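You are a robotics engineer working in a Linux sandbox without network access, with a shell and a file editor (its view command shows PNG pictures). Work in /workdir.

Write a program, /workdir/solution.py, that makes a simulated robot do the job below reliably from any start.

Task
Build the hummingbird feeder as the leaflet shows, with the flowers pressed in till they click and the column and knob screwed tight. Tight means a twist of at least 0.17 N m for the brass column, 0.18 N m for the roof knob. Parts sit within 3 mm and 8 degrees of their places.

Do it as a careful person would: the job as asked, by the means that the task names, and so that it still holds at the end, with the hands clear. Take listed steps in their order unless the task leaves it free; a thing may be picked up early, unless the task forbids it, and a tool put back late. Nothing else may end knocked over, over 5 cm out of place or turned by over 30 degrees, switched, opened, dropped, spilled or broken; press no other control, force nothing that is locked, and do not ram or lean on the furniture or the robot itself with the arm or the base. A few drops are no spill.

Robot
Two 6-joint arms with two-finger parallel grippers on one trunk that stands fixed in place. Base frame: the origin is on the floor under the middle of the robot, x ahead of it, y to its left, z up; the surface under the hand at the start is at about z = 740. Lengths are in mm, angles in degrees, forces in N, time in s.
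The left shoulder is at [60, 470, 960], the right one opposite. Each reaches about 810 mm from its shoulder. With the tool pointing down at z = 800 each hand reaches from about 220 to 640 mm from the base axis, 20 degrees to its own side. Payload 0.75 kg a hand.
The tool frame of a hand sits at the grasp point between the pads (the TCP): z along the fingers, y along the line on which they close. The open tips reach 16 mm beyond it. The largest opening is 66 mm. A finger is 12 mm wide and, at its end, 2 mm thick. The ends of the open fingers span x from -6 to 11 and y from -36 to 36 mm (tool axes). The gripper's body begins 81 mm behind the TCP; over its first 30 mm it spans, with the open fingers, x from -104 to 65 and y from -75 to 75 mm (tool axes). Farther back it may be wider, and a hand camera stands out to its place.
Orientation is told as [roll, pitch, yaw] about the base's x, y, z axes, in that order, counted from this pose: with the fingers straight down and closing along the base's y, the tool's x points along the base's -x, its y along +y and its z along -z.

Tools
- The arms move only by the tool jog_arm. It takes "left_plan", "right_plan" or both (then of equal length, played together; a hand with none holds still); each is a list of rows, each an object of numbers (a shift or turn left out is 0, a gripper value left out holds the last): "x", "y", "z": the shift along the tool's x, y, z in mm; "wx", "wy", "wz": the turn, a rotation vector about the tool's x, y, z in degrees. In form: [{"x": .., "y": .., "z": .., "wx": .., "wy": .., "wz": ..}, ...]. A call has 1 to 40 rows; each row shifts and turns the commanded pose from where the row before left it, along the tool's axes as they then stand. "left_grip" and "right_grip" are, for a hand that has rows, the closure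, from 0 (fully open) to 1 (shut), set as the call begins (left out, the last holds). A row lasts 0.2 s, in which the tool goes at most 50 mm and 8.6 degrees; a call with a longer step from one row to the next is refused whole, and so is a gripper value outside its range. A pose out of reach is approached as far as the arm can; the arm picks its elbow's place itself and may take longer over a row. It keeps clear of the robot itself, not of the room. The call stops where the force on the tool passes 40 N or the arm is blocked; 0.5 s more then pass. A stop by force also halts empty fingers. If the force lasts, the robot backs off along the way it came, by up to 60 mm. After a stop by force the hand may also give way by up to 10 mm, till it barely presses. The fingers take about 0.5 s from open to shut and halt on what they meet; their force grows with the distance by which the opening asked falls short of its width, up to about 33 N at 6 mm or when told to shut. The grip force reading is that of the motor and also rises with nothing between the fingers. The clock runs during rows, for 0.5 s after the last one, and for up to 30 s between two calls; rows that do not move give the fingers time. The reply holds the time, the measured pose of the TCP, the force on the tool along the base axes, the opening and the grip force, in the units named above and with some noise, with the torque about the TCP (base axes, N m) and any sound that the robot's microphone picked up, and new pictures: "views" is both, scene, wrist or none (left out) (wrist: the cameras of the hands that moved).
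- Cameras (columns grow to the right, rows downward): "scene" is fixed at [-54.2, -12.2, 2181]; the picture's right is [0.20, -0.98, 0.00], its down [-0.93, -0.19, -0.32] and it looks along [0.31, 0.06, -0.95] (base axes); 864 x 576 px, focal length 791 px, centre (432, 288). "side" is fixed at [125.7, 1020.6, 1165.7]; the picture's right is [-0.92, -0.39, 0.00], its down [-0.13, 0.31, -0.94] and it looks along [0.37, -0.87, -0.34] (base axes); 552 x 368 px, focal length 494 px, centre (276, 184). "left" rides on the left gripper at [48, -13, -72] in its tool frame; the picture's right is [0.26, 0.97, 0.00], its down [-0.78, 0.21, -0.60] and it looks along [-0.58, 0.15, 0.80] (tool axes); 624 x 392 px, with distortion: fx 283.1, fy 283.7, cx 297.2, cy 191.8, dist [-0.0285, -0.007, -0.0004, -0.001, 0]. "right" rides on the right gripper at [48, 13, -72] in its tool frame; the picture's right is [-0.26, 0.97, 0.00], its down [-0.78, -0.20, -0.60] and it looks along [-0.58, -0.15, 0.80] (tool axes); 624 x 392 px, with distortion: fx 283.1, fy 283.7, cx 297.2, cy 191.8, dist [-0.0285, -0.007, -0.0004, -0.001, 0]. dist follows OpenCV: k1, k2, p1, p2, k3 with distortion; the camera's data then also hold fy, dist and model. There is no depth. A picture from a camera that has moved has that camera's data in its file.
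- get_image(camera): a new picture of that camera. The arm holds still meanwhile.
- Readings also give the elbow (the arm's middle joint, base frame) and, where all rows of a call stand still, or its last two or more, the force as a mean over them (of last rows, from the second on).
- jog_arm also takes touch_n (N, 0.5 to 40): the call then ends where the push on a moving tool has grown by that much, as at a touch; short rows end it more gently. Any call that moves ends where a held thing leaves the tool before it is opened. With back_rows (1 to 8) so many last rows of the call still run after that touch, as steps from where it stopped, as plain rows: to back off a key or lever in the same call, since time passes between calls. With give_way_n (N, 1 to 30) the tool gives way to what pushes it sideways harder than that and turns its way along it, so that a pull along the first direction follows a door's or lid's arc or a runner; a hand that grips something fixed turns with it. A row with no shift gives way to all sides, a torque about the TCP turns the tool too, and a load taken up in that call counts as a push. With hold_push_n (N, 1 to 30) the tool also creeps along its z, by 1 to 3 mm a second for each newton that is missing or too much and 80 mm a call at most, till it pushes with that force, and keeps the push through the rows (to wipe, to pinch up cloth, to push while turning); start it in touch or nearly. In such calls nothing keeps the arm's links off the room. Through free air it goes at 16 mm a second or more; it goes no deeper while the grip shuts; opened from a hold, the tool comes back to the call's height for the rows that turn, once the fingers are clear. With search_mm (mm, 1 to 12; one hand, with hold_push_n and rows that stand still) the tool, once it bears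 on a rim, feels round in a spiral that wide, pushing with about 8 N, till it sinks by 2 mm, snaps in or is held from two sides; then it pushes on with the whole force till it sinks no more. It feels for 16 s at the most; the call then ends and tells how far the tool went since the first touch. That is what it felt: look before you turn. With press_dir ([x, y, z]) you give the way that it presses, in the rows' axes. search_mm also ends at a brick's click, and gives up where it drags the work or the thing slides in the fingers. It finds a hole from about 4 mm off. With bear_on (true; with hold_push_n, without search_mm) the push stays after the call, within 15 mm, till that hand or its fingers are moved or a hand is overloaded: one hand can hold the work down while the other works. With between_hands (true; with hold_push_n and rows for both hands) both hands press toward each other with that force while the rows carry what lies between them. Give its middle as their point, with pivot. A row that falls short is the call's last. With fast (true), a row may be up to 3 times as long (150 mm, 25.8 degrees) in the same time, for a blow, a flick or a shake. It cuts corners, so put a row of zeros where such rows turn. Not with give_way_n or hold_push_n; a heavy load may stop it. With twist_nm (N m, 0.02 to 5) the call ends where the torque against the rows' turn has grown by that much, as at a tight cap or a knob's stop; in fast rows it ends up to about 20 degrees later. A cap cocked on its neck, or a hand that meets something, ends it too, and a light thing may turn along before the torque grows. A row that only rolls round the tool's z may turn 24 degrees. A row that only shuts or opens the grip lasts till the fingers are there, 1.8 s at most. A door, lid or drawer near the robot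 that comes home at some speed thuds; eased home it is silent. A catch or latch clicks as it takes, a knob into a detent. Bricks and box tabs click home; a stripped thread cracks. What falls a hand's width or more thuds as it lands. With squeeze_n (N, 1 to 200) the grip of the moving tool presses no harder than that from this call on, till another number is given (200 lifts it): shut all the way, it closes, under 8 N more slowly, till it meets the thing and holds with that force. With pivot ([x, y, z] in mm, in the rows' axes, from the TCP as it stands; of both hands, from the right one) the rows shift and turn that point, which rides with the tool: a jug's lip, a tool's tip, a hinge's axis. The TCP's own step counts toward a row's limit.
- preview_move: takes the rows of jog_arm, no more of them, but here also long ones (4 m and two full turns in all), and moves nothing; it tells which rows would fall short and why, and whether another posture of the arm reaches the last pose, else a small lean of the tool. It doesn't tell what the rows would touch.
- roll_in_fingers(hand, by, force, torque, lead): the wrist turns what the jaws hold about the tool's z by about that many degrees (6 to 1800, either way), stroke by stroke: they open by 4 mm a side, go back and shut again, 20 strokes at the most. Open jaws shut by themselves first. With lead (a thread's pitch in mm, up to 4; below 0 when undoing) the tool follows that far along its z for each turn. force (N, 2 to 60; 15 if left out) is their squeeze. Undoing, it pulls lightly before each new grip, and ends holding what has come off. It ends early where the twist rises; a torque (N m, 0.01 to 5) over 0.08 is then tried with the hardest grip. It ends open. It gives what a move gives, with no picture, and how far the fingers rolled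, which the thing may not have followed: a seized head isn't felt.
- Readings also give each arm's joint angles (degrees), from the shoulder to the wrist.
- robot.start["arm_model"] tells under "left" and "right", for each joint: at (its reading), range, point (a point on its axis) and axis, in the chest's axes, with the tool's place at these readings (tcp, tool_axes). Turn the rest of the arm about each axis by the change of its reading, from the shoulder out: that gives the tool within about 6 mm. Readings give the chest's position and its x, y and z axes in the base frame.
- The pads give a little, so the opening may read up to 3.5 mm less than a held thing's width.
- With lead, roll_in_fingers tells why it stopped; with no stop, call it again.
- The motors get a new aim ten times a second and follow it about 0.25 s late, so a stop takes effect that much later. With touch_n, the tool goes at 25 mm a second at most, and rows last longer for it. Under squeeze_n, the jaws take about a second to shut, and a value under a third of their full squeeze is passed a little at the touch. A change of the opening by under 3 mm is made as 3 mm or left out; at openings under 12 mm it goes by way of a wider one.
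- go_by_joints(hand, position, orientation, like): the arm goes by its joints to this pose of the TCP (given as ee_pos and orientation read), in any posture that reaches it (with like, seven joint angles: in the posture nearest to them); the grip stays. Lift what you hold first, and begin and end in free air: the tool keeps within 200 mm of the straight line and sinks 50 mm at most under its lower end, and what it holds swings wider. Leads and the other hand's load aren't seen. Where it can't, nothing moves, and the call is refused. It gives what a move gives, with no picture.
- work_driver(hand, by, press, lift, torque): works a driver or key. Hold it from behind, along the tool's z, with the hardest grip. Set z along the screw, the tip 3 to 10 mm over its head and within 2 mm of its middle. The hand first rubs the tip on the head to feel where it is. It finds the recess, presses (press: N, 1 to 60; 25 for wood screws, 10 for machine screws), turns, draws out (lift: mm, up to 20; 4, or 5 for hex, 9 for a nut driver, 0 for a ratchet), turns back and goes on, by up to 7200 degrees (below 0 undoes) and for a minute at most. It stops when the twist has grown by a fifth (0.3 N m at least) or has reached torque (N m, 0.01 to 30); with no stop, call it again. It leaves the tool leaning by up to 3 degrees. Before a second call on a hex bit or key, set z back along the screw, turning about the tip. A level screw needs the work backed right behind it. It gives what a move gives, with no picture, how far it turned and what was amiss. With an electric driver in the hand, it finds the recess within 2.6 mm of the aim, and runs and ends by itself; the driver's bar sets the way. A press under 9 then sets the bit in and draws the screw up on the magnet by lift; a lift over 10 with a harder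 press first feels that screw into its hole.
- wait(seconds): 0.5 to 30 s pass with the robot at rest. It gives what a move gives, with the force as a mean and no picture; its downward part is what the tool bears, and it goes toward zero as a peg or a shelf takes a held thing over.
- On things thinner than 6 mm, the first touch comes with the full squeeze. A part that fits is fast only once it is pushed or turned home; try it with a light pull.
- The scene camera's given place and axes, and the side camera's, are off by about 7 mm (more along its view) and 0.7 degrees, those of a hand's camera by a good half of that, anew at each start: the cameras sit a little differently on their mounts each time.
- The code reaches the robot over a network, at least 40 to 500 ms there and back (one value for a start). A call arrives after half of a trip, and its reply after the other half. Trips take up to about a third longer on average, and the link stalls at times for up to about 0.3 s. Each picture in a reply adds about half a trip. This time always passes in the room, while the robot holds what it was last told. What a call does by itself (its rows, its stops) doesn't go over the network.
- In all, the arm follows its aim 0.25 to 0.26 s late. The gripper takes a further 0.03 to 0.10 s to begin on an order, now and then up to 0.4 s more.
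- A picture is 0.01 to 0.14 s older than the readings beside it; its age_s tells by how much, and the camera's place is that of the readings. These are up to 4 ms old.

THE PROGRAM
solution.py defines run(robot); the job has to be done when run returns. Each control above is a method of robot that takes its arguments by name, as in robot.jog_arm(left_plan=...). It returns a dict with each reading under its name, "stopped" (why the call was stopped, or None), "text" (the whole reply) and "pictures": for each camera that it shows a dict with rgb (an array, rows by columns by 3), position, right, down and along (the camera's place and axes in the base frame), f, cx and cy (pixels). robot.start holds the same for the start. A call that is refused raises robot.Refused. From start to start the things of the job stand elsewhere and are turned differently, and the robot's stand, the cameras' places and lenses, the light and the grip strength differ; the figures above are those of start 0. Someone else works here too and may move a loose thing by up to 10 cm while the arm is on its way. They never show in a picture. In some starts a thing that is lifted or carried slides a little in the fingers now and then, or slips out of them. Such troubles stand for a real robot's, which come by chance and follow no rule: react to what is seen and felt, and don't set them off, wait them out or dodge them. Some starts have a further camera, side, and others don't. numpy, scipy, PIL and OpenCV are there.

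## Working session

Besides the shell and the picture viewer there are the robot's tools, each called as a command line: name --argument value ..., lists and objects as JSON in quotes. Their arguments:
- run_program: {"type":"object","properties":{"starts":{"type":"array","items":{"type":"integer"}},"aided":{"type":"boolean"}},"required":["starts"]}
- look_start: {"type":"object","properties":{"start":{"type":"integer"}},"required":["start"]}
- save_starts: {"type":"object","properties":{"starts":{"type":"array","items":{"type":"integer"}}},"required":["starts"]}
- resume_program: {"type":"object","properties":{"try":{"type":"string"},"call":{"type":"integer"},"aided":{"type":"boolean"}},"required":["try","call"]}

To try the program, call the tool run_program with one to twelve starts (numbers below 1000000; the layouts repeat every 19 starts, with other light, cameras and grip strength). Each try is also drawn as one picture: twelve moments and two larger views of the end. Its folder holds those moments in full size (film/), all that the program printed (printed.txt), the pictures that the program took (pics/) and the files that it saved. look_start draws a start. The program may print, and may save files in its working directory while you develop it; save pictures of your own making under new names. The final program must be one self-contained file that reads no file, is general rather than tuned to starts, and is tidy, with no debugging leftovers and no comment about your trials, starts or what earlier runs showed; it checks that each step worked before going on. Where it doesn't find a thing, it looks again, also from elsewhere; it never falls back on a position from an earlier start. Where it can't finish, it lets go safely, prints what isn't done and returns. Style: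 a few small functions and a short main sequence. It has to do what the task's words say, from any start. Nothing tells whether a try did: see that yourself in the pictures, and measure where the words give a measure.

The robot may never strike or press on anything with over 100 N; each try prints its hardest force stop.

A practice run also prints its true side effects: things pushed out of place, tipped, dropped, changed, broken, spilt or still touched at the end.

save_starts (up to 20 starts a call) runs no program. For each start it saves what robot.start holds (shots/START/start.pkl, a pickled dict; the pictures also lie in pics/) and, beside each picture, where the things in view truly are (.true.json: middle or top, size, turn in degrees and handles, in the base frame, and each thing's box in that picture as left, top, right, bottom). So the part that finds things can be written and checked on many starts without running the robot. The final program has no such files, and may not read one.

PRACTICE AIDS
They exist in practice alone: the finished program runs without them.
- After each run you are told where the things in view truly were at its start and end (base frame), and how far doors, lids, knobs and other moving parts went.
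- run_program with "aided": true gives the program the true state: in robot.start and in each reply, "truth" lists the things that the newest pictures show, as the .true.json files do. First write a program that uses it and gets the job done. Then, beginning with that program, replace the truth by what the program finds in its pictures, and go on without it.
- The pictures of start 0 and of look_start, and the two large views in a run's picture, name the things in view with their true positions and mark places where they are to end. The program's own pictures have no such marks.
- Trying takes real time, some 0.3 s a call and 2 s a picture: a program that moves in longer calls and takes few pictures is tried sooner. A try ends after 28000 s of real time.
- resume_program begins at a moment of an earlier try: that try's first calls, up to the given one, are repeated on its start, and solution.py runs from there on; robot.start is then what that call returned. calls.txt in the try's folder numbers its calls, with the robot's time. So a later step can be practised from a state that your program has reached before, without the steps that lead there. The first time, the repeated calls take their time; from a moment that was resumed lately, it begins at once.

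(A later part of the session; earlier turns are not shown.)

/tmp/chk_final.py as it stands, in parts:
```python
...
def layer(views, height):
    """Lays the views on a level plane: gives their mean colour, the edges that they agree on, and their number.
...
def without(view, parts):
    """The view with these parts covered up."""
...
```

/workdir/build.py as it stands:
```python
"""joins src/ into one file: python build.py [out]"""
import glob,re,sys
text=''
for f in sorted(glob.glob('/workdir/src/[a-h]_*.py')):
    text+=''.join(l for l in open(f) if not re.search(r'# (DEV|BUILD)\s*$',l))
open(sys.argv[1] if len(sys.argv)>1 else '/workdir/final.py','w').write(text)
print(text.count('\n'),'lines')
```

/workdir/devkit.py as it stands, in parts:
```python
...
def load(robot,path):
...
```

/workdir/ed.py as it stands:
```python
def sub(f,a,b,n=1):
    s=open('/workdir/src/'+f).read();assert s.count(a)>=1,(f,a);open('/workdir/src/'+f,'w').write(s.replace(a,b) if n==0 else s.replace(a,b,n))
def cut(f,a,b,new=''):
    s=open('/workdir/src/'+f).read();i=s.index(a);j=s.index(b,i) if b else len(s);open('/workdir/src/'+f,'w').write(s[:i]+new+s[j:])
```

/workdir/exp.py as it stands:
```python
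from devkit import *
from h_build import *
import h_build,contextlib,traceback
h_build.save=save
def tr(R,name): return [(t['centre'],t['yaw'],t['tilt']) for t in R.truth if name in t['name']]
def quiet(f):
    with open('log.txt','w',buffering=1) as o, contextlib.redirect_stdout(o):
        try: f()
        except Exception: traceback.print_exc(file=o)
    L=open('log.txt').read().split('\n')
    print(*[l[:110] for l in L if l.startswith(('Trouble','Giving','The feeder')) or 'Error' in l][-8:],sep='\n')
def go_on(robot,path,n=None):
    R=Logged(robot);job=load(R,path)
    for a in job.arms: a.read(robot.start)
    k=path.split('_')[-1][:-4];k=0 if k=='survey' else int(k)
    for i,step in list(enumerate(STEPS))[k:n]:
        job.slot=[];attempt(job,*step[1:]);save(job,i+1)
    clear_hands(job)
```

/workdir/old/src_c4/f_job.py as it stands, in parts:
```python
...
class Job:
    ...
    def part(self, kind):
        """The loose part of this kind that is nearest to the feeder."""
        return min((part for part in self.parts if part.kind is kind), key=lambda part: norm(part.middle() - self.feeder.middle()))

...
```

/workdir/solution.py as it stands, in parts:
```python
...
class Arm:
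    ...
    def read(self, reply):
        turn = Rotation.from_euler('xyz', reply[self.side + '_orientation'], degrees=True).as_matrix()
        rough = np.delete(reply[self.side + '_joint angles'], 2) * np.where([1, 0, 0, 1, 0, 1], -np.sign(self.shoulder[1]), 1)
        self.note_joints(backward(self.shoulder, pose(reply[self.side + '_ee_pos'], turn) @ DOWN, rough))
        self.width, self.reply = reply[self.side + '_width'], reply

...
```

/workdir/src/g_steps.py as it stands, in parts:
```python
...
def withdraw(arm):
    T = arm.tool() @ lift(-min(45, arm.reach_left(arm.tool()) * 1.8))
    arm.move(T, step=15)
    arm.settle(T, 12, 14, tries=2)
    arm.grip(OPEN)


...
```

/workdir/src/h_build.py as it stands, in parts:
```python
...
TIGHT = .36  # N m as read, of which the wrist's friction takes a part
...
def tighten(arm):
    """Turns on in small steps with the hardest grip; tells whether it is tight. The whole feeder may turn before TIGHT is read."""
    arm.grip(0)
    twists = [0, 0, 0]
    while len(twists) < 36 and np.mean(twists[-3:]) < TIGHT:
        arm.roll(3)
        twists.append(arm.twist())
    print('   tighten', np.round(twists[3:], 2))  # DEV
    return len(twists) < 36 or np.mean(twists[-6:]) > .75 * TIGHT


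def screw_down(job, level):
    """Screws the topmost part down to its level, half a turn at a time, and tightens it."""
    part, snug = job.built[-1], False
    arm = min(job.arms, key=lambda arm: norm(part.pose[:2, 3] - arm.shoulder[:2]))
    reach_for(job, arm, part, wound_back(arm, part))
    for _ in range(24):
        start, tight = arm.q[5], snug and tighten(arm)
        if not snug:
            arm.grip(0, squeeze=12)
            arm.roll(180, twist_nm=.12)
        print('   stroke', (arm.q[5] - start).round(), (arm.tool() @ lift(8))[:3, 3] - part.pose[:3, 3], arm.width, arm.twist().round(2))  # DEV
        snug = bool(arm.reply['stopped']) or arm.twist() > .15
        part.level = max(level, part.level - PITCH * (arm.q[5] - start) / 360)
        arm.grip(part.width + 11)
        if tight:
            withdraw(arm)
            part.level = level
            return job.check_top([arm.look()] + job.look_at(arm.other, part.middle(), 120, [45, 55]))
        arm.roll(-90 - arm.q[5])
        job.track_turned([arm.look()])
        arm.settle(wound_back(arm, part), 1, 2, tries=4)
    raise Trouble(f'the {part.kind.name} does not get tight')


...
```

View /workdir/v/m.png

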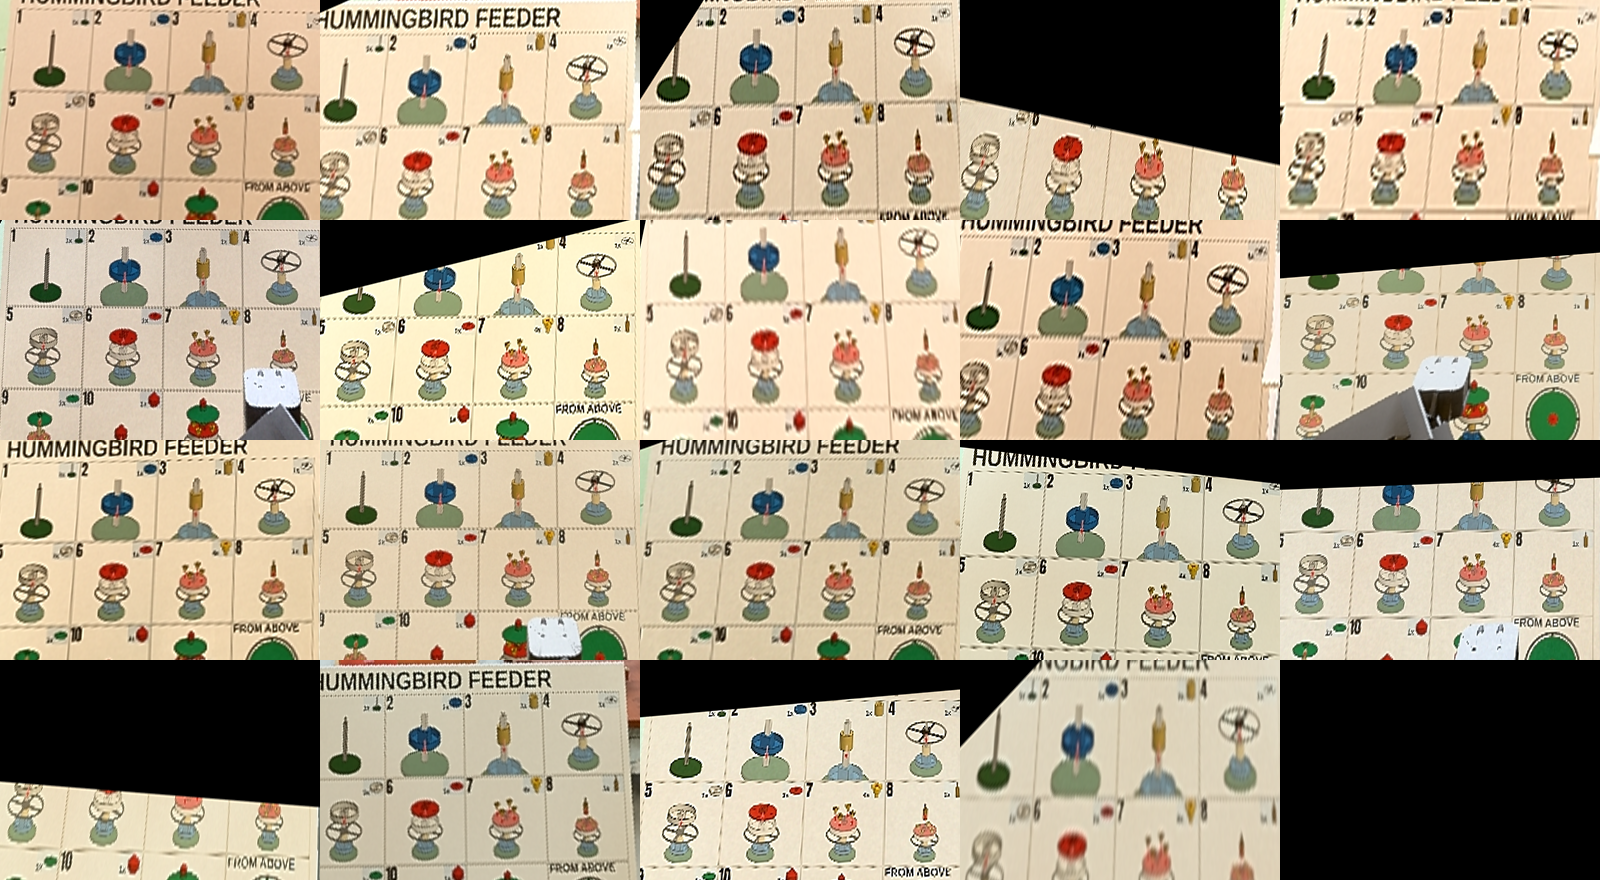

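```bash
cd /workdir; python - <<'E'
from ed import *
sub('g_steps.py' if False else 'h_build.py','''"""Turns on in small steps with the hardest grip; tells whether it is tight. The whole feeder may turn before TIGHT is read."""''','''"""Turns on in small steps with the hardest grip; gives the twist if it is tight, else 0. The whole feeder may turn before TIGHT is read."""''')
sub('h_build.py',"    return len(twists) < 36 or np.mean(twists[-6:]) > .75 * TIGHT\n","    reached = np.mean(twists[-3:] if len(twists) < 36 else twists[-6:])\n    return reached if reached > .75 * TIGHT else 0\n")
sub('h_build.py',"""        if tight:
            withdraw(arm)
""","""        if tight:
            print(f'The {part.kind.name} is tightened to {tight:.2f} N m, as the wrist reads it.')
            withdraw(arm)
""")
E
python build.py solution.py; diff solution.py final_054.py; cp solution.py final_056.py; python -c "import solution"
```

```text
1897 lines
1792c1792
<     """Turns on in small steps with the hardest grip; gives the twist if it is tight, else 0. The whole feeder may turn before TIGHT is read."""
---
>     """Turns on in small steps with the hardest grip; tells whether it is tight. The whole feeder may turn before TIGHT is read."""
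1798,1799c1798
<     reached = np.mean(twists[-3:] if len(twists) < 36 else twists[-6:])
<     return reached if reached > .75 * TIGHT else 0
---
>     return len(twists) < 36 or np.mean(twists[-6:]) > .75 * TIGHT
1816d1814
<             print(f'The {part.kind.name} is tightened to {tight:.2f} N m, as the wrist reads it.')
```

run_program --starts '[208,209,210,211,212,213,214,215]'

```text
start 208: the program ran to its end; ended at 1356 s after 793 calls; force stops 0; side effects: none; picture: runs/056_start208/film.png
truly, at the start (base frame, mm): feeder foot middle [481.0, -4.0, 824.0], turned -95.0 degrees; ant moat middle [320.0, 222.0, 757.0], turned -49.0 degrees; bamboo spacer middle [336.0, 55.0, 757.0], turned 56.0 degrees; perch ring middle [469.0, 404.0, 750.0], turned -78.0 degrees; nectar basin middle [480.0, 200.0, 754.0], turned -64.0 degrees; feeder cover middle [503.0, -151.0, 750.0], turned -87.0 degrees; feeder roof middle [501.0, -339.0, 757.0], turned -89.0 degrees; feeder flower middle [320.0, -313.0, 753.0], turned -122.0 degrees; feeder flower middle [311.0, -387.0, 753.0], turned -71.0 degrees; feeder flower middle [291.0, -106.0, 753.0], turned -160.0 degrees; feeder flower middle [343.0, -51.0, 753.0], turned -35.0 degrees; brass column middle [276.0, -233.0, 751.0], turned -34.0 degrees; roof knob middle [284.0, -51.0, 755.0], turned -170.0 degrees; crab trap leaflet middle [681.0, -207.0, 873.0], turned 90.0 degrees
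truly, at the end (base frame, mm): feeder foot middle [346.0, 94.0, 824.0], turned -145.0 degrees; ant moat middle [346.0, 94.0, 775.0], turned -52.0 degrees; bamboo spacer middle [346.0, 96.0, 809.0], turned 41.0 degrees; perch ring middle [346.0, 94.0, 836.0], turned -149.0 degrees; nectar basin middle [346.0, 94.0, 860.0], turned -59.0 degrees; feeder cover middle [346.0, 94.0, 884.0], turned -148.0 degrees; feeder roof middle [346.0, 94.0, 949.0], turned -137.0 degrees; feeder flower middle [323.0, 130.0, 880.0], turned -30.0 degrees; feeder flower middle [310.0, 71.0, 880.0], turned 4.0 degrees; feeder flower middle [382.0, 117.0, 880.0], turned 51.0 degrees; feeder flower middle [369.0, 57.0, 880.0], turned -56.0 degrees; brass column middle [346.0, 94.0, 936.0], turned -91.0 degrees; roof knob middle [346.0, 94.0, 981.0], turned -101.0 degrees; shaft cap middle [385.0, -491.0, 758.0], turned -90.0 degrees; steel thumb nut middle [385.0, -561.0, 757.0], turned -90.0 degrees; little crank middle [450.0, -579.0, 781.0], turned -90.0 degrees
The column is tightened to 0.38 N m, as the wrist reads it.
The knob is tightened to 0.37 N m, as the wrist reads it.
The feeder is built.

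start 209: the program ran to its end; ended at 1454 s after 901 calls; force stops 0; side effects: none; picture: runs/056_start209/film.png
truly, at the start (base frame, mm): feeder foot middle [535.0, 43.0, 824.0], turned -90.0 degrees; ant moat middle [390.0, 308.0, 757.0], turned -125.0 degrees; bamboo spacer middle [503.0, 305.0, 757.0], turned 70.0 degrees; perch ring middle [500.0, 472.0, 750.0], turned 92.0 degrees; nectar basin middle [546.0, 194.0, 754.0], turned -86.0 degrees; feeder cover middle [549.0, -109.0, 750.0], turned -86.0 degrees; feeder roof middle [538.0, -267.0, 757.0], turned -90.0 degrees; feeder flower middle [363.0, -202.0, 753.0], turned 90.0 degrees; feeder flower middle [428.0, 136.0, 753.0], turned 38.0 degrees; feeder flower middle [327.0, -88.0, 753.0], turned -63.0 degrees; feeder flower middle [404.0, 34.0, 753.0], turned -102.0 degrees; brass column middle [346.0, -154.0, 751.0], turned -180.0 degrees; roof knob middle [436.0, -325.0, 763.0], turned 165.0 degrees; shaft cap middle [435.0, -441.0, 758.0], turned -90.0 degrees; steel thumb nut middle [435.0, -511.0, 757.0], turned -90.0 degrees; little crank middle [500.0, -529.0, 781.0], turned -90.0 degrees
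truly, at the end (base frame, mm): feeder foot middle [388.0, 79.0, 824.0], turned 127.0 degrees; ant moat middle [388.0, 80.0, 775.0], turned -144.0 degrees; bamboo spacer middle [388.0, 80.0, 809.0], turned 70.0 degrees; perch ring middle [388.0, 79.0, 836.0], turned 37.0 degrees; nectar basin middle [388.0, 79.0, 860.0], turned -149.0 degrees; feeder cover middle [389.0, 79.0, 884.0], turned -58.0 degrees; feeder roof middle [389.0, 79.0, 949.0], turned -135.0 degrees; feeder flower middle [352.0, 56.0, 880.0], turned 2.0 degrees; feeder flower middle [425.0, 102.0, 880.0], turned 76.0 degrees; feeder flower middle [366.0, 116.0, 880.0], turned -132.0 degrees; feeder flower middle [411.0, 43.0, 880.0], turned -14.0 degrees; brass column middle [388.0, 79.0, 936.0], turned 137.0 degrees; roof knob middle [388.0, 79.0, 981.0], turned -127.0 degrees; shaft cap middle [435.0, -441.0, 758.0], turned -90.0 degrees; steel thumb nut middle [435.0, -511.0, 757.0], turned -90.0 degrees; little crank middle [500.0, -529.0, 781.0], turned -90.0 degrees
The column is tightened to 0.37 N m, as the wrist reads it.
The knob is tightened to 0.37 N m, as the wrist reads it.
The feeder is built.

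start 210: the program ran to its end; ended at 1490 s after 792 calls; force stops 0; side effects: none; picture: runs/056_start210/film.png
truly, at the start (base frame, mm): feeder foot middle [457.0, 11.0, 824.0], turned -98.0 degrees; ant moat middle [325.0, 238.0, 757.0], turned -18.0 degrees; bamboo spacer middle [305.0, -146.0, 757.0], turned 97.0 degrees; perch ring middle [478.0, 327.0, 750.0], turned -90.0 degrees; nectar basin middle [496.0, 157.0, 754.0], turned -90.0 degrees; feeder cover middle [483.0, -152.0, 750.0], turned -15.0 degrees; feeder roof middle [484.0, -337.0, 757.0], turned -90.0 degrees; feeder flower middle [331.0, 46.0, 753.0], turned -153.0 degrees; feeder flower middle [284.0, -349.0, 753.0], turned 155.0 degrees; feeder flower middle [301.0, -62.0, 753.0], turned -137.0 degrees; feeder flower middle [391.0, 131.0, 753.0], turned 153.0 degrees; brass column middle [297.0, -251.0, 751.0], turned -1.0 degrees; roof knob middle [354.0, -75.0, 755.0], turned -75.0 degrees; hummingbird feeder leaflet middle [679.0, 217.0, 873.0], turned -90.0 degrees
truly, at the end (base frame, mm): feeder foot middle [364.0, 75.0, 824.0], turned -140.0 degrees; ant moat middle [364.0, 75.0, 775.0], turned -47.0 degrees; bamboo spacer middle [363.0, 74.0, 809.0], turned -12.0 degrees; perch ring middle [364.0, 74.0, 836.0], turned -142.0 degrees; nectar basin middle [363.0, 75.0, 860.0], turned -54.0 degrees; feeder cover middle [364.0, 75.0, 884.0], turned -57.0 degrees; feeder roof middle [364.0, 75.0, 949.0], turned 21.0 degrees; feeder flower middle [328.0, 51.0, 880.0], turned -115.0 degrees; feeder flower middle [387.0, 39.0, 880.0], turned 49.0 degrees; feeder flower middle [400.0, 98.0, 880.0], turned 155.0 degrees; feeder flower middle [340.0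, 111.0, 880.0], turned 124.0 degrees; brass column middle [364.0, 75.0, 936.0], turned -177.0 degrees; roof knob middle [364.0, 75.0, 981.0], turned -125.0 degrees; shaft cap middle [385.0, -491.0, 758.0], turned -90.0 degrees; steel thumb nut middle [385.0, -561.0, 757.0], turned -90.0 degrees; little crank middle [450.0, -579.0, 781.0], turned -90.0 degrees
Trouble: the perch ring is not where it was
The column is tightened to 0.37 N m, as the wrist reads it.
The knob is tightened to 0.36 N m, as the wrist reads it.
The feeder is built.

start 211: the program ran to its end; ended at 1393 s after 854 calls; force stops 0; side effects: none; picture: runs/056_start211/film.png
truly, at the start (base frame, mm): feeder foot middle [519.0, 43.0, 824.0], turned -88.0 degrees; ant moat middle [359.0, 263.0, 757.0], turned -88.0 degrees; bamboo spacer middle [349.0, 101.0, 757.0], turned -77.0 degrees; perch ring middle [475.0, 461.0, 750.0], turned -135.0 degrees; nectar basin middle [544.0, 235.0, 754.0], turned -89.0 degrees; feeder cover middle [536.0, -114.0, 750.0], turned -93.0 degrees; feeder roof middle [542.0, -273.0, 757.0], turned -88.0 degrees; feeder flower middle [355.0, 171.0, 753.0], turned -95.0 degrees; feeder flower middle [339.0, -14.0, 753.0], turned -51.0 degrees; feeder flower middle [551.0, -380.0, 753.0], turned 5.0 degrees; feeder flower middle [343.0, -135.0, 753.0], turned -60.0 degrees; brass column middle [360.0, -217.0, 752.0], turned 17.0 degrees; roof knob middle [375.0, -368.0, 755.0], turned -140.0 degrees; shaft cap middle [435.0, -441.0, 758.0], turned -90.0 degrees; steel thumb nut middle [435.0, -511.0, 757.0], turned -90.0 degrees; little crank middle [500.0, -529.0, 781.0], turned -90.0 degrees
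truly, at the end (base frame, mm): feeder foot middle [407.0, 91.0, 824.0], turned -146.0 degrees; ant moat middle [407.0, 91.0, 775.0], turned -147.0 degrees; bamboo spacer middle [407.0, 92.0, 809.0], turned -78.0 degrees; perch ring middle [407.0, 91.0, 836.0], turned 117.0 degrees; nectar basin middle [408.0, 91.0, 860.0], turned -149.0 degrees; feeder cover middle [408.0, 91.0, 884.0], turned -149.0 degrees; feeder roof middle [407.0, 91.0, 949.0], turned 6.0 degrees; feeder flower middle [385.0, 128.0, 880.0], turned -70.0 degrees; feeder flower middle [430.0, 55.0, 880.0], turned -106.0 degrees; feeder flower middle [371.0, 69.0, 880.0], turned 107.0 degrees; feeder flower middle [444.0, 114.0, 880.0], turned -119.0 degrees; brass column middle [407.0, 91.0, 936.0], turned 175.0 degrees; roof knob middle [407.0, 91.0, 981.0], turned -52.0 degrees; shaft cap middle [435.0, -441.0, 758.0], turned -90.0 degrees; steel thumb nut middle [435.0, -511.0, 757.0], turned -90.0 degrees; little crank middle [500.0, -529.0, 781.0], turned -90.0 degrees
The column is tightened to 0.37 N m, as the wrist reads it.
The knob is tightened to 0.38 N m, as the wrist reads it.
The feeder is built.

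start 212: the program ran to its end; ended at 1468 s after 824 calls; force stops 0; side effects: none; picture: runs/056_start212/film.png
truly, at the start (base frame, mm): feeder foot middle [425.0, 57.0, 824.0], turned -87.0 degrees; ant moat middle [381.0, 239.0, 757.0], turned -67.0 degrees; bamboo spacer middle [353.0, -84.0, 757.0], turned 77.0 degrees; perch ring middle [528.0, 377.0, 750.0], turned -90.0 degrees; nectar basin middle [522.0, 209.0, 754.0], turned -83.0 degrees; feeder cover middle [552.0, -99.0, 750.0], turned -88.0 degrees; feeder roof middle [546.0, -260.0, 757.0], turned -87.0 degrees; feeder flower middle [513.0, -367.0, 753.0], turned 158.0 degrees; feeder flower middle [334.0, -147.0, 753.0], turned -100.0 degrees; feeder flower middle [532.0, 35.0, 753.0], turned 90.0 degrees; feeder flower middle [382.0, -152.0, 749.0], turned -48.0 degrees; brass column middle [332.0, -276.0, 751.0], turned -179.0 degrees; roof knob middle [419.0, -258.0, 763.0], turned -79.0 degrees; shaft cap middle [435.0, -441.0, 758.0], turned -90.0 degrees
truly, at the end (base frame, mm): feeder foot middle [387.0, 78.0, 824.0], turned -146.0 degrees; ant moat middle [387.0, 78.0, 775.0], turned 129.0 degrees; bamboo spacer middle [386.0, 79.0, 809.0], turned -12.0 degrees; perch ring middle [386.0, 78.0, 836.0], turned -152.0 degrees; nectar basin middle [387.0, 79.0, 860.0], turned -150.0 degrees; feeder cover middle [387.0, 79.0, 884.0], turned -62.0 degrees; feeder roof middle [387.0, 78.0, 949.0], turned -150.0 degrees; feeder flower middle [366.0, 116.0, 880.0], turned -119.0 degrees; feeder flower middle [424.0, 99.0, 880.0], turned 59.0 degrees; feeder flower middle [349.0, 58.0, 880.0], turned 147.0 degrees; brass column middle [387.0, 78.0, 936.0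], turned 161.0 degrees; roof knob middle [387.0, 78.0, 981.0], turned -131.0 degrees; shaft cap middle [435.0, -441.0, 758.0], turned -90.0 degrees; steel thumb nut middle [435.0, -511.0, 757.0], turned -90.0 degrees; little crank middle [500.0, -529.0, 781.0], turned -90.0 degrees; steel thumb nut middle [435.0, -581.0, 757.0], turned -90.0 degrees
The column is tightened to 0.37 N m, as the wrist reads it.
Trouble: something keeps the fingers from the knob
The knob is tightened to 0.37 N m, as the wrist reads it.
The feeder is built.

start 213: the program ran to its end; ended at 1563 s after 908 calls; force stops 0; side effects: none; picture: runs/056_start213/film.png
truly, at the start (base frame, mm): feeder foot middle [537.0, 67.0, 824.0], turned -88.0 degrees; ant moat middle [361.0, 289.0, 757.0], turned 62.0 degrees; bamboo spacer middle [360.0, -4.0, 757.0], turned -100.0 degrees; perch ring middle [524.0, 435.0, 750.0], turned -10.0 degrees; nectar basin middle [529.0, 207.0, 754.0], turned -91.0 degrees; feeder cover middle [541.0, -90.0, 750.0], turned -99.0 degrees; feeder roof middle [543.0, -257.0, 757.0], turned -89.0 degrees; feeder flower middle [428.0, -327.0, 761.0], turned -151.0 degrees; feeder flower middle [338.0, -380.0, 753.0], turned 87.0 degrees; feeder flower middle [372.0, 136.0, 753.0], turned 28.0 degrees; feeder flower middle [338.0, -333.0, 753.0], turned 165.0 degrees; brass column middle [326.0, -164.0, 751.0], turned -168.0 degrees; roof knob middle [507.0, -360.0, 755.0], turned 12.0 degrees; shaft cap middle [435.0, -441.0, 758.0], turned -90.0 degrees
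truly, at the end (base frame, mm): feeder foot middle [367.0, 108.0, 824.0], turned 122.0 degrees; ant moat middle [367.0, 109.0, 775.0], turned 32.0 degrees; bamboo spacer middle [368.0, 108.0, 809.0], turned -173.0 degrees; perch ring middle [367.0, 108.0, 836.0], turned -63.0 degrees; nectar basin middle [367.0, 108.0, 860.0], turned -154.0 degrees; feeder cover middle [367.0, 108.0, 884.0], turned -154.0 degrees; feeder roof middle [367.0, 108.0, 949.0], turned 15.0 degrees; feeder flower middle [348.0, 147.0, 880.0], turned -95.0 degrees; feeder flower middle [386.0, 69.0, 880.0], turned -121.0 degrees; feeder flower middle [405.0, 127.0, 880.0], turned 67.0 degrees; feeder flower middle [328.0, 89.0, 880.0], turned -48.0 degrees; brass column middle [367.0, 108.0, 936.0], turned -113.0 degrees; roof knob middle [367.0, 108.0, 981.0], turned -49.0 degrees; shaft cap middle [435.0, -441.0, 758.0], turned -90.0 degrees; steel thumb nut middle [435.0, -511.0, 757.0], turned -90.0 degrees; little crank middle [500.0, -529.0, 781.0], turned -90.0 degrees
Trouble: the ant moat is not where it was
The column is tightened to 0.37 N m, as the wrist reads it.
The knob is tightened to 0.37 N m, as the wrist reads it.
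The feeder is built.

start 214: the program ran to its end; ended at 1640 s after 951 calls; force stops 0; side effects: none; picture: runs/056_start214/film.png
truly, at the start (base frame, mm): feeder foot middle [434.0, -41.0, 824.0], turned -100.0 degrees; ant moat middle [346.0, 162.0, 757.0], turned -179.0 degrees; bamboo spacer middle [334.0, 71.0, 757.0], turned 30.0 degrees; perch ring middle [473.0, 312.0, 750.0], turned -101.0 degrees; nectar basin middle [503.0, 118.0, 754.0], turned -90.0 degrees; feeder cover middle [495.0, -200.0, 750.0], turned -90.0 degrees; feeder roof middle [493.0, -388.0, 757.0], turned -96.0 degrees; feeder flower middle [324.0, -224.0, 753.0], turned 29.0 degrees; feeder flower middle [303.0, -132.0, 753.0], turned -54.0 degrees; feeder flower middle [307.0, -458.0, 753.0], turned 178.0 degrees; feeder flower middle [404.0, -200.0, 749.0], turned 104.0 degrees; brass column middle [290.0, -317.0, 751.0], turned 58.0 degrees; roof knob middle [304.0, -10.0, 755.0], turned -173.0 degrees; crab trap leaflet middle [681.0, -257.0, 873.0], turned 90.0 degrees; shaft cap middle [385.0, -541.0, 758.0], turned -90.0 degrees; hummingbird feeder leaflet middle [681.0, 170.0, 873.0], turned -91.0 degrees
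truly, at the end (base frame, mm): feeder foot middle [370.0, -81.0, 824.0], turned -151.0 degrees; ant moat middle [370.0, -81.0, 775.0], turned -62.0 degrees; bamboo spacer middle [370.0, -82.0, 809.0], turned -30.0 degrees; perch ring middle [370.0, -81.0, 836.0], turned -64.0 degrees; nectar basin middle [370.0, -81.0, 860.0], turned -156.0 degrees; feeder cover middle [370.0, -81.0, 884.0], turned -68.0 degrees; feeder roof middle [370.0, -81.0, 949.0], turned -57.0 degrees; feeder flower middle [354.0, -42.0, 880.0], turned 108.0 degrees; feeder flower middle [330.0, -98.0, 880.0], turned -80.0 degrees; feeder flower middle [387.0, -121.0, 880.0], turned -94.0 degrees; feeder flower middle [410.0, -65.0, 880.0], turned -137.0 degrees; brass column middle [370.0, -81.0, 936.0], turned -84.0 degrees; roof knob middle [370.0, -81.0, 981.0], turned -15.0 degrees; shaft cap middle [385.0, -541.0, 758.0], turned -90.0 degrees; steel thumb nut middle [385.0, -611.0, 757.0], turned -90.0 degrees; little crank middle [450.0, -629.0, 781.0], turned -90.0 degrees
The column is tightened to 0.39 N m, as the wrist reads it.
The knob is tightened to 0.37 N m, as the wrist reads it.
The feeder is built.

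start 215: the program ran to its end; ended at 1693 s after 926 calls; force stops 0; side effects: none; picture: runs/056_start215/film.png
truly, at the start (base frame, mm): feeder foot middle [489.0, 13.0, 824.0], turned -95.0 degrees; ant moat middle [361.0, 149.0, 757.0], turned -160.0 degrees; bamboo spacer middle [305.0, 253.0, 757.0], turned 72.0 degrees; perch ring middle [473.0, 331.0, 750.0], turned -91.0 degrees; nectar basin middle [504.0, 161.0, 754.0], turned -92.0 degrees; feeder cover middle [495.0, -150.0, 750.0], turned -90.0 degrees; feeder roof middle [498.0, -317.0, 757.0], turned -90.0 degrees; feeder flower middle [300.0, -444.0, 753.0], turned -31.0 degrees; feeder flower middle [379.0, 19.0, 753.0], turned 26.0 degrees; feeder flower middle [297.0, -1.0, 753.0], turned 113.0 degrees; feeder flower middle [294.0, -104.0, 753.0], turned 155.0 degrees; brass column middle [388.0, -88.0, 751.0], turned -5.0 degrees; roof knob middle [301.0, -225.0, 755.0], turned -31.0 degrees; hummingbird feeder leaflet middle [679.0, 217.0, 873.0], turned -90.0 degrees
truly, at the end (base frame, mm): feeder foot middle [365.0, 72.0, 824.0], turned -146.0 degrees; ant moat middle [365.0, 72.0, 775.0], turned -144.0 degrees; bamboo spacer middle [365.0, 73.0, 809.0], turned 86.0 degrees; perch ring middle [365.0, 72.0, 836.0], turned -148.0 degrees; nectar basin middle [365.0, 72.0, 860.0], turned -59.0 degrees; feeder cover middle [365.0, 72.0, 884.0], turned -60.0 degrees; feeder roof middle [365.0, 72.0, 949.0], turned 17.0 degrees; feeder flower middle [387.0, 35.0, 880.0], turned -133.0 degrees; feeder flower middle [328.0, 50.0, 880.0], turned -113.0 degrees; feeder flower middle [344.0, 109.0, 880.0], turned -101.0 degrees; feeder flower middle [402.0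, 94.0, 880.0], turned 145.0 degrees; brass column middle [365.0, 72.0, 936.0], turned 148.0 degrees; roof knob middle [365.0, 72.0, 981.0], turned -149.0 degrees; shaft cap middle [385.0, -491.0, 758.0], turned -90.0 degrees; steel thumb nut middle [385.0, -561.0, 757.0], turned -90.0 degrees; little crank middle [450.0, -579.0, 781.0], turned -90.0 degrees
Trouble: the flower is not in the fingers
Trouble: the flower is not where it was
The column is tightened to 0.38 N m, as the wrist reads it.
The knob is tightened to 0.39 N m, as the wrist reads it.
The feeder is built.
```

```bash
cd /workdir; cat > t75.py <<'E'
import glob,sys,cv2,numpy as np,os
run=sys.argv[1]
fs=sorted((f for f in glob.glob(f'runs/{run}/pics/*.png') if not os.path.basename(f).startswith('000')),key=lambda f:int(os.path.basename(f).split('_')[0]))
sel=[fs[int(k)] for k in sys.argv[2:]]
ims=[]
for f in sel:
    im=cv2.imread(f);cv2.putText(im,os.path.basename(f),(5,15),0,.5,(255,0,255));ims.append(im)
while len(ims)%3: ims.append(0*ims[0])
cv2.imwrite('v/m.png',np.vstack([np.hstack(ims[i:i+3]) for i in range(0,len(ims),3)]));print(len(fs))
E
ls runs/056_start212/pics/*.png | xargs -n1 basename | sort -n | tail -60 | tr '\n' ' '; python t75.py 056_start212 -1 -15 -16 -17 -34 -35
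```

```text
415_right.png 417_left.png 420_left.png 451_right.png 464_right.png 466_left.png 468_left.png 490_right.png 507_right.png 509_left.png 511_left.png 539_right.png 540_left.png 545_left.png 556_left.png 564_left.png 571_left.png 580_left.png 590_left.png 598_left.png 606_left.png 613_left.png 621_left.png 639_left.png 641_right.png 644_right.png 658_right.png 660_left.png 662_left.png 684_right.png 685_left.png 688_right.png 701_left.png 703_left.png 706_right.png 708_right.png 711_right.png 713_right.png 715_right.png 717_right.png 727_right.png 729_left.png 731_left.png 743_right.png 744_left.png 748_left.png 757_left.png 765_left.png 773_left.png 781_left.png 790_left.png 797_left.png 806_left.png 814_left.png 821_left.png 829_left.png 837_left.png 844_left.png 872_left.png 874_right.png 120
```

View /workdir/v/m.png

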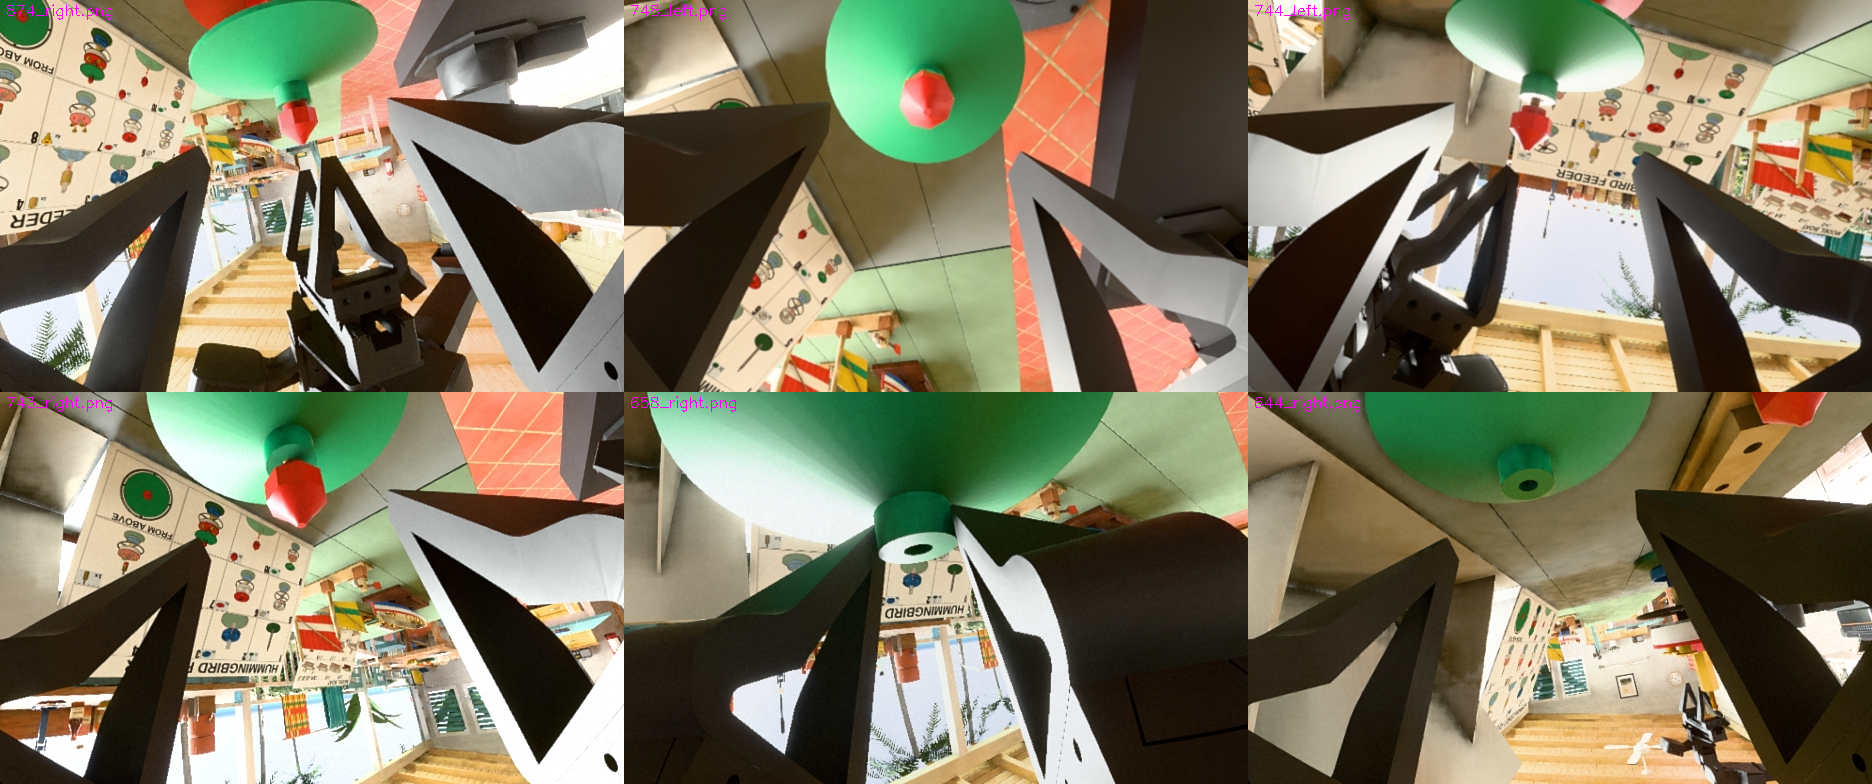

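```bash
cd /workdir; python t75.py 056_start212 -36 -37 -33 -32 -26 -24
```

```text
120
```

View /workdir/v/m.png

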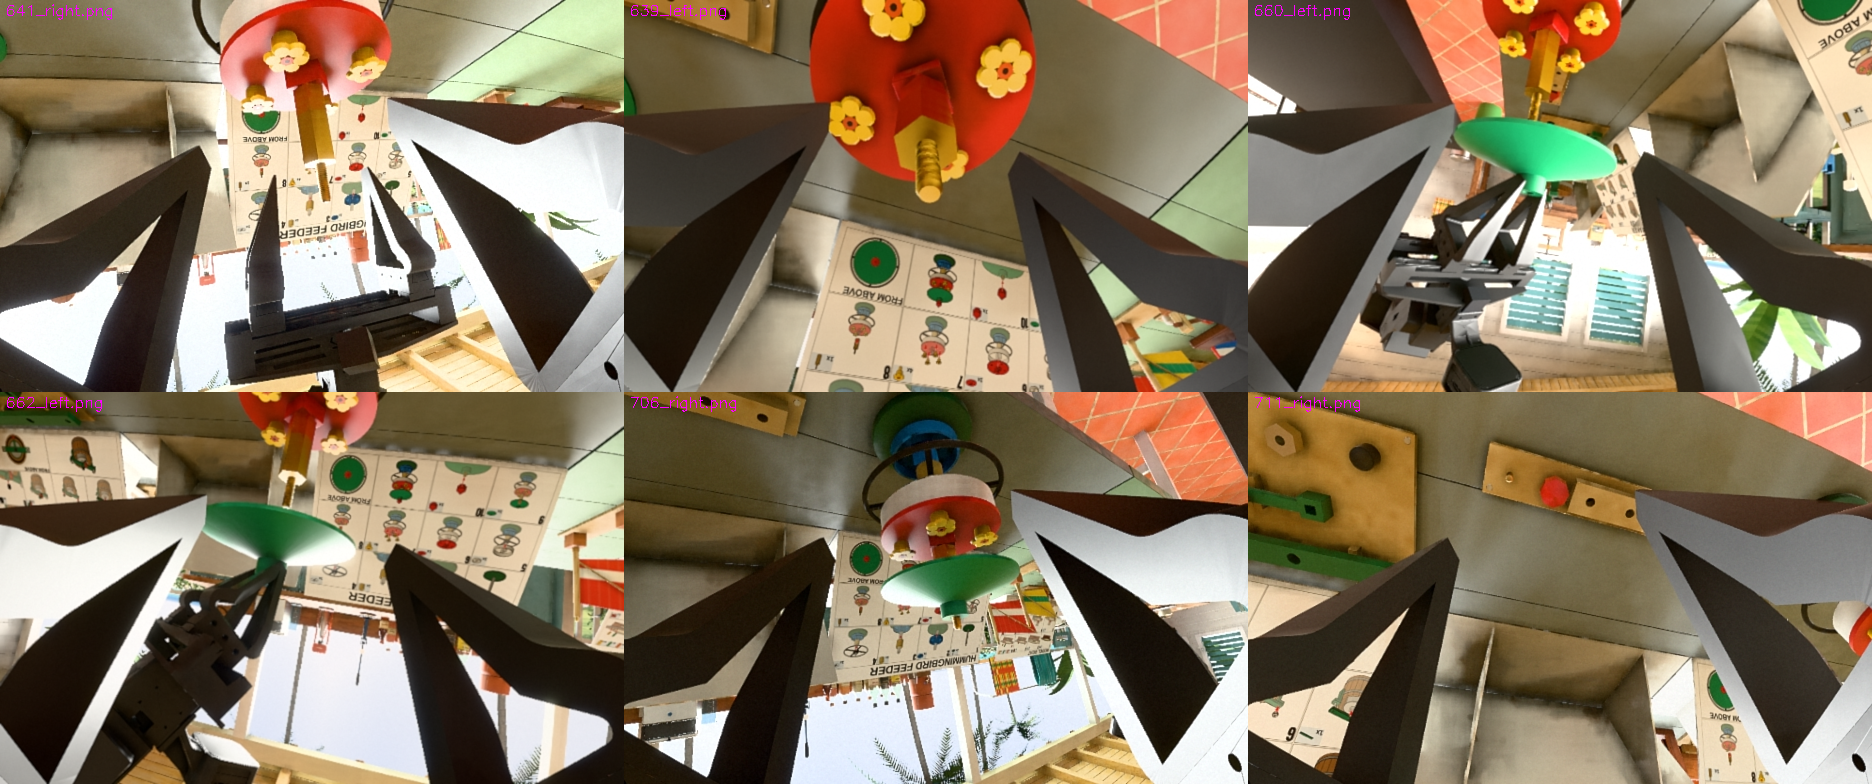

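```bash
cd /workdir; cat > t76.py <<'E'
import glob,sys,cv2,numpy as np,os,json
run=sys.argv[1]
fs=sorted((f for f in glob.glob(f'runs/{run}/pics/*.png') if not os.path.basename(f).startswith('000')),key=lambda f:int(os.path.basename(f).split('_')[0]))
P=np.array(sys.argv[2:5],float);ims=[]
for f in fs:
    p=json.load(open(f[:-3]+'json'));d=P-p['position'];z=d@p['along']
    if z<20 or np.linalg.norm(d)>450: continue
    u=np.array([d@p['right'],d@p['down']])/z*p['f']+[p['cx'],p['cy']]
    if 20<u[0]<600 and 0<u[1]<330:
        im=cv2.imread(f);r=int(70/z*283)
        c=cv2.resize(cv2.getRectSubPix(im,(2*r,2*r),tuple(map(float,u))),(200,200),interpolation=cv2.INTER_CUBIC)
        cv2.putText(c,os.path.basename(f)[:-4],(5,15),0,.5,(255,0,255));ims.append(c)
while len(ims)%8: ims.append(0*ims[0])
cv2.imwrite('v/m.png',np.vstack([np.hstack(ims[i:i+8]) for i in range(0,len(ims),8)]))
E
python t76.py 056_start215 300 -444 753; cat runs/056_start215/calls.txt | awk '$4=="get_image"{printf "%s:%s ",$1,$2}'
```

```text
3:6.8 5:10.4 7:16.5 9:25.0 11:32.7 13:37.1 15:43.8 17:50.4 19:54.4 22:61.3 24:65.1 26:71.1 28:79.6 30:87.3 32:91.8 34:98.5 36:105.0 38:109.1 41:145.6 53:159.0 64:180.5 82:209.1 84:214.3 87:225.2 89:229.7 92:241.4 94:245.3 96:252.4 99:264.5 101:268.4 103:275.4 105:288.1 114:301.1 124:323.2 135:341.5 146:359.2 172:391.0 174:395.5 177:403.6 185:416.1 187:422.8 189:431.0 210:456.2 211:456.4 214:465.9 229:486.5 231:493.1 233:501.3 259:530.3 260:530.5 263:539.5 271:551.5 273:559.6 275:566.9 300:594.6 301:594.8 304:605.5 315:620.5 317:628.6 319:637.6 340:660.9 341:661.1 344:671.3 353:684.1 355:688.5 357:697.8 377:719.3 378:719.5 381:732.7 390:746.9 392:754.9 395:765.5 418:799.4 429:824.9 431:829.6 433:838.6 456:876.6 462:885.2 464:889.5 467:901.4 469:905.9 472:928.3 474:933.0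 476:941.2 478:951.1 492:970.5 501:982.8 503:986.9 505:993.2 507:1006.2 522:1028.8 525:1040.2 528:1054.0 552:1094.2 561:1110.5 563:1115.4 565:1122.9 586:1156.0 598:1176.1 614:1196.2 616:1200.9 618:1207.2 641:1232.3 642:1232.5 645:1247.8 656:1264.2 663:1275.4 670:1286.5 677:1298.2 684:1309.3 692:1321.3 699:1332.5 708:1345.7 716:1353.8 727:1363.8 729:1371.3 732:1384.4 746:1403.7 748:1407.9 750:1415.5 762:1429.8 763:1430.0 766:1443.1 775:1459.8 777:1464.8 779:1472.2 790:1484.5 791:1484.7 794:1495.2 809:1514.9 817:1527.1 826:1540.5 833:1551.8 840:1563.6 849:1576.5 857:1588.6 865:1601.2 873:1613.5 880:1625.2 887:1636.4 894:1647.2 903:1656.5 920:1671.5 922:1679.0 
```

View /workdir/v/m.png

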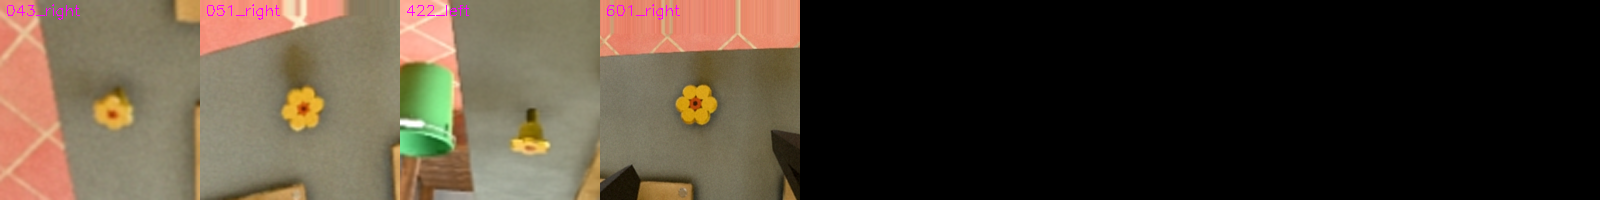

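```bash
cd /workdir; python t76.py 056_start215 379 19 753; cp v/m.png v/a.png; python t76.py 056_start215 371 440 753; python -c "
import cv2,numpy as np
cv2.imwrite('v/m.png',np.vstack([cv2.imread('v/a.png')[:600],cv2.imread('v/m.png')[:600]]))"; sed -n 60,84p runs/056_start215/calls.txt | tr '\n' ';'; grep -h -B4 "set down" runs/05[0-5]*/log.txt | grep -A4 "plan flower\|seen" | grep "set down" | wc -l
```

```text
60 166.8 s jog_arm;61 167.8 s jog_arm;62 175.2 s jog_arm;63 180.3 s jog_arm;64 180.5 s get_image;65 182.0 s jog_arm;66 183.4 s jog_arm;67 184.4 s jog_arm;68 185.9 s jog_arm;69 186.7 s jog_arm;70 187.5 s jog_arm;71 188.4 s jog_arm;72 189.2 s jog_arm;73 192.8 s jog_arm;74 193.7 s jog_arm;75 194.7 s jog_arm;76 195.7 s jog_arm;77 197.2 s jog_arm;78 198.4 s jog_arm;79 200.4 s jog_arm;80 205.3 s jog_arm;81 209.0 s jog_arm;82 209.1 s get_image;83 214.1 s jog_arm;84 214.3 s get_image;56
```

View /workdir/v/m.png

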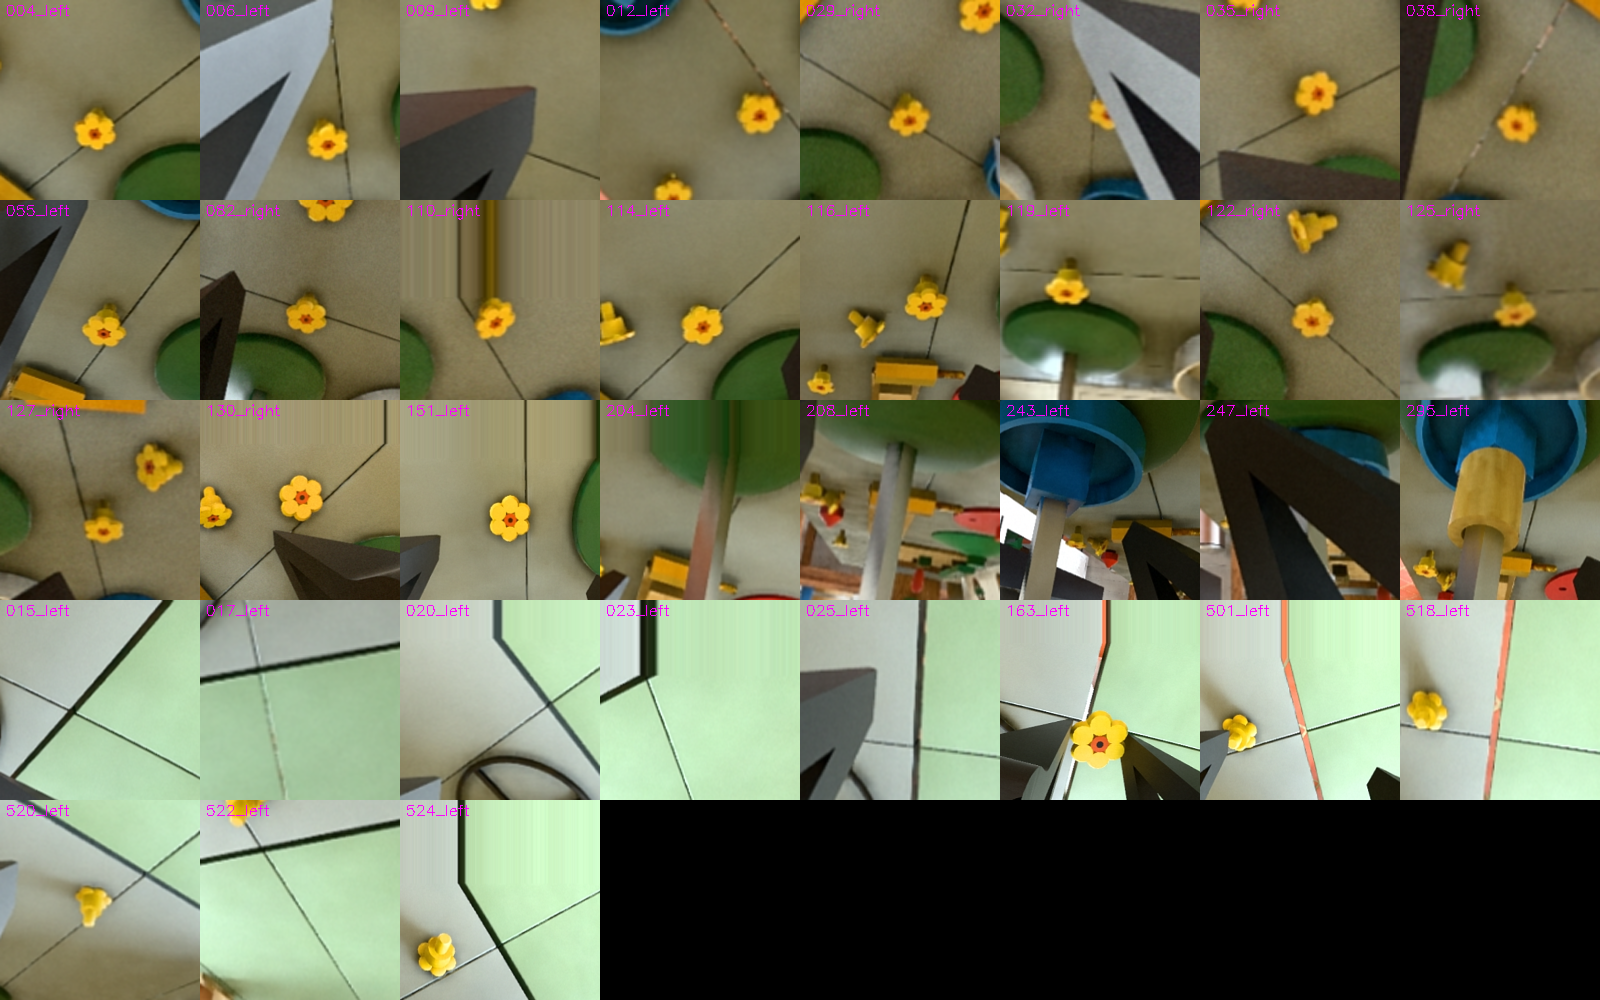

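```bash
cd /workdir; cat > t77.py <<'E'
from exp import *
import devkit,sys
out=[]
for run in sys.argv[1:]:
    job=devkit.load(None,f'runs/{run}/state_survey.pkl')
    parts=job.loose+job.built
    views=[without(v,parts) for v in job.views]
    colour,edges,count=layer(views,0)
    s=np.abs(cv2.blur(edges.real,(3,3))+1j*cv2.blur(edges.imag,(3,3)))*(count>1.5)
    a=np.uint8(np.clip(colour,0,255))[...,::-1].copy()
    b=a.copy();b[s>.3]=(255,0,255)
    out.append(np.hstack([a[::-1,::-1][:230],b[::-1,::-1][:230]]))
cv2.imwrite('v/m.png',np.vstack(out))
E
python t77.py 053_start101 055_start207 055_start304 053_start94
```

```text
(no output)
```

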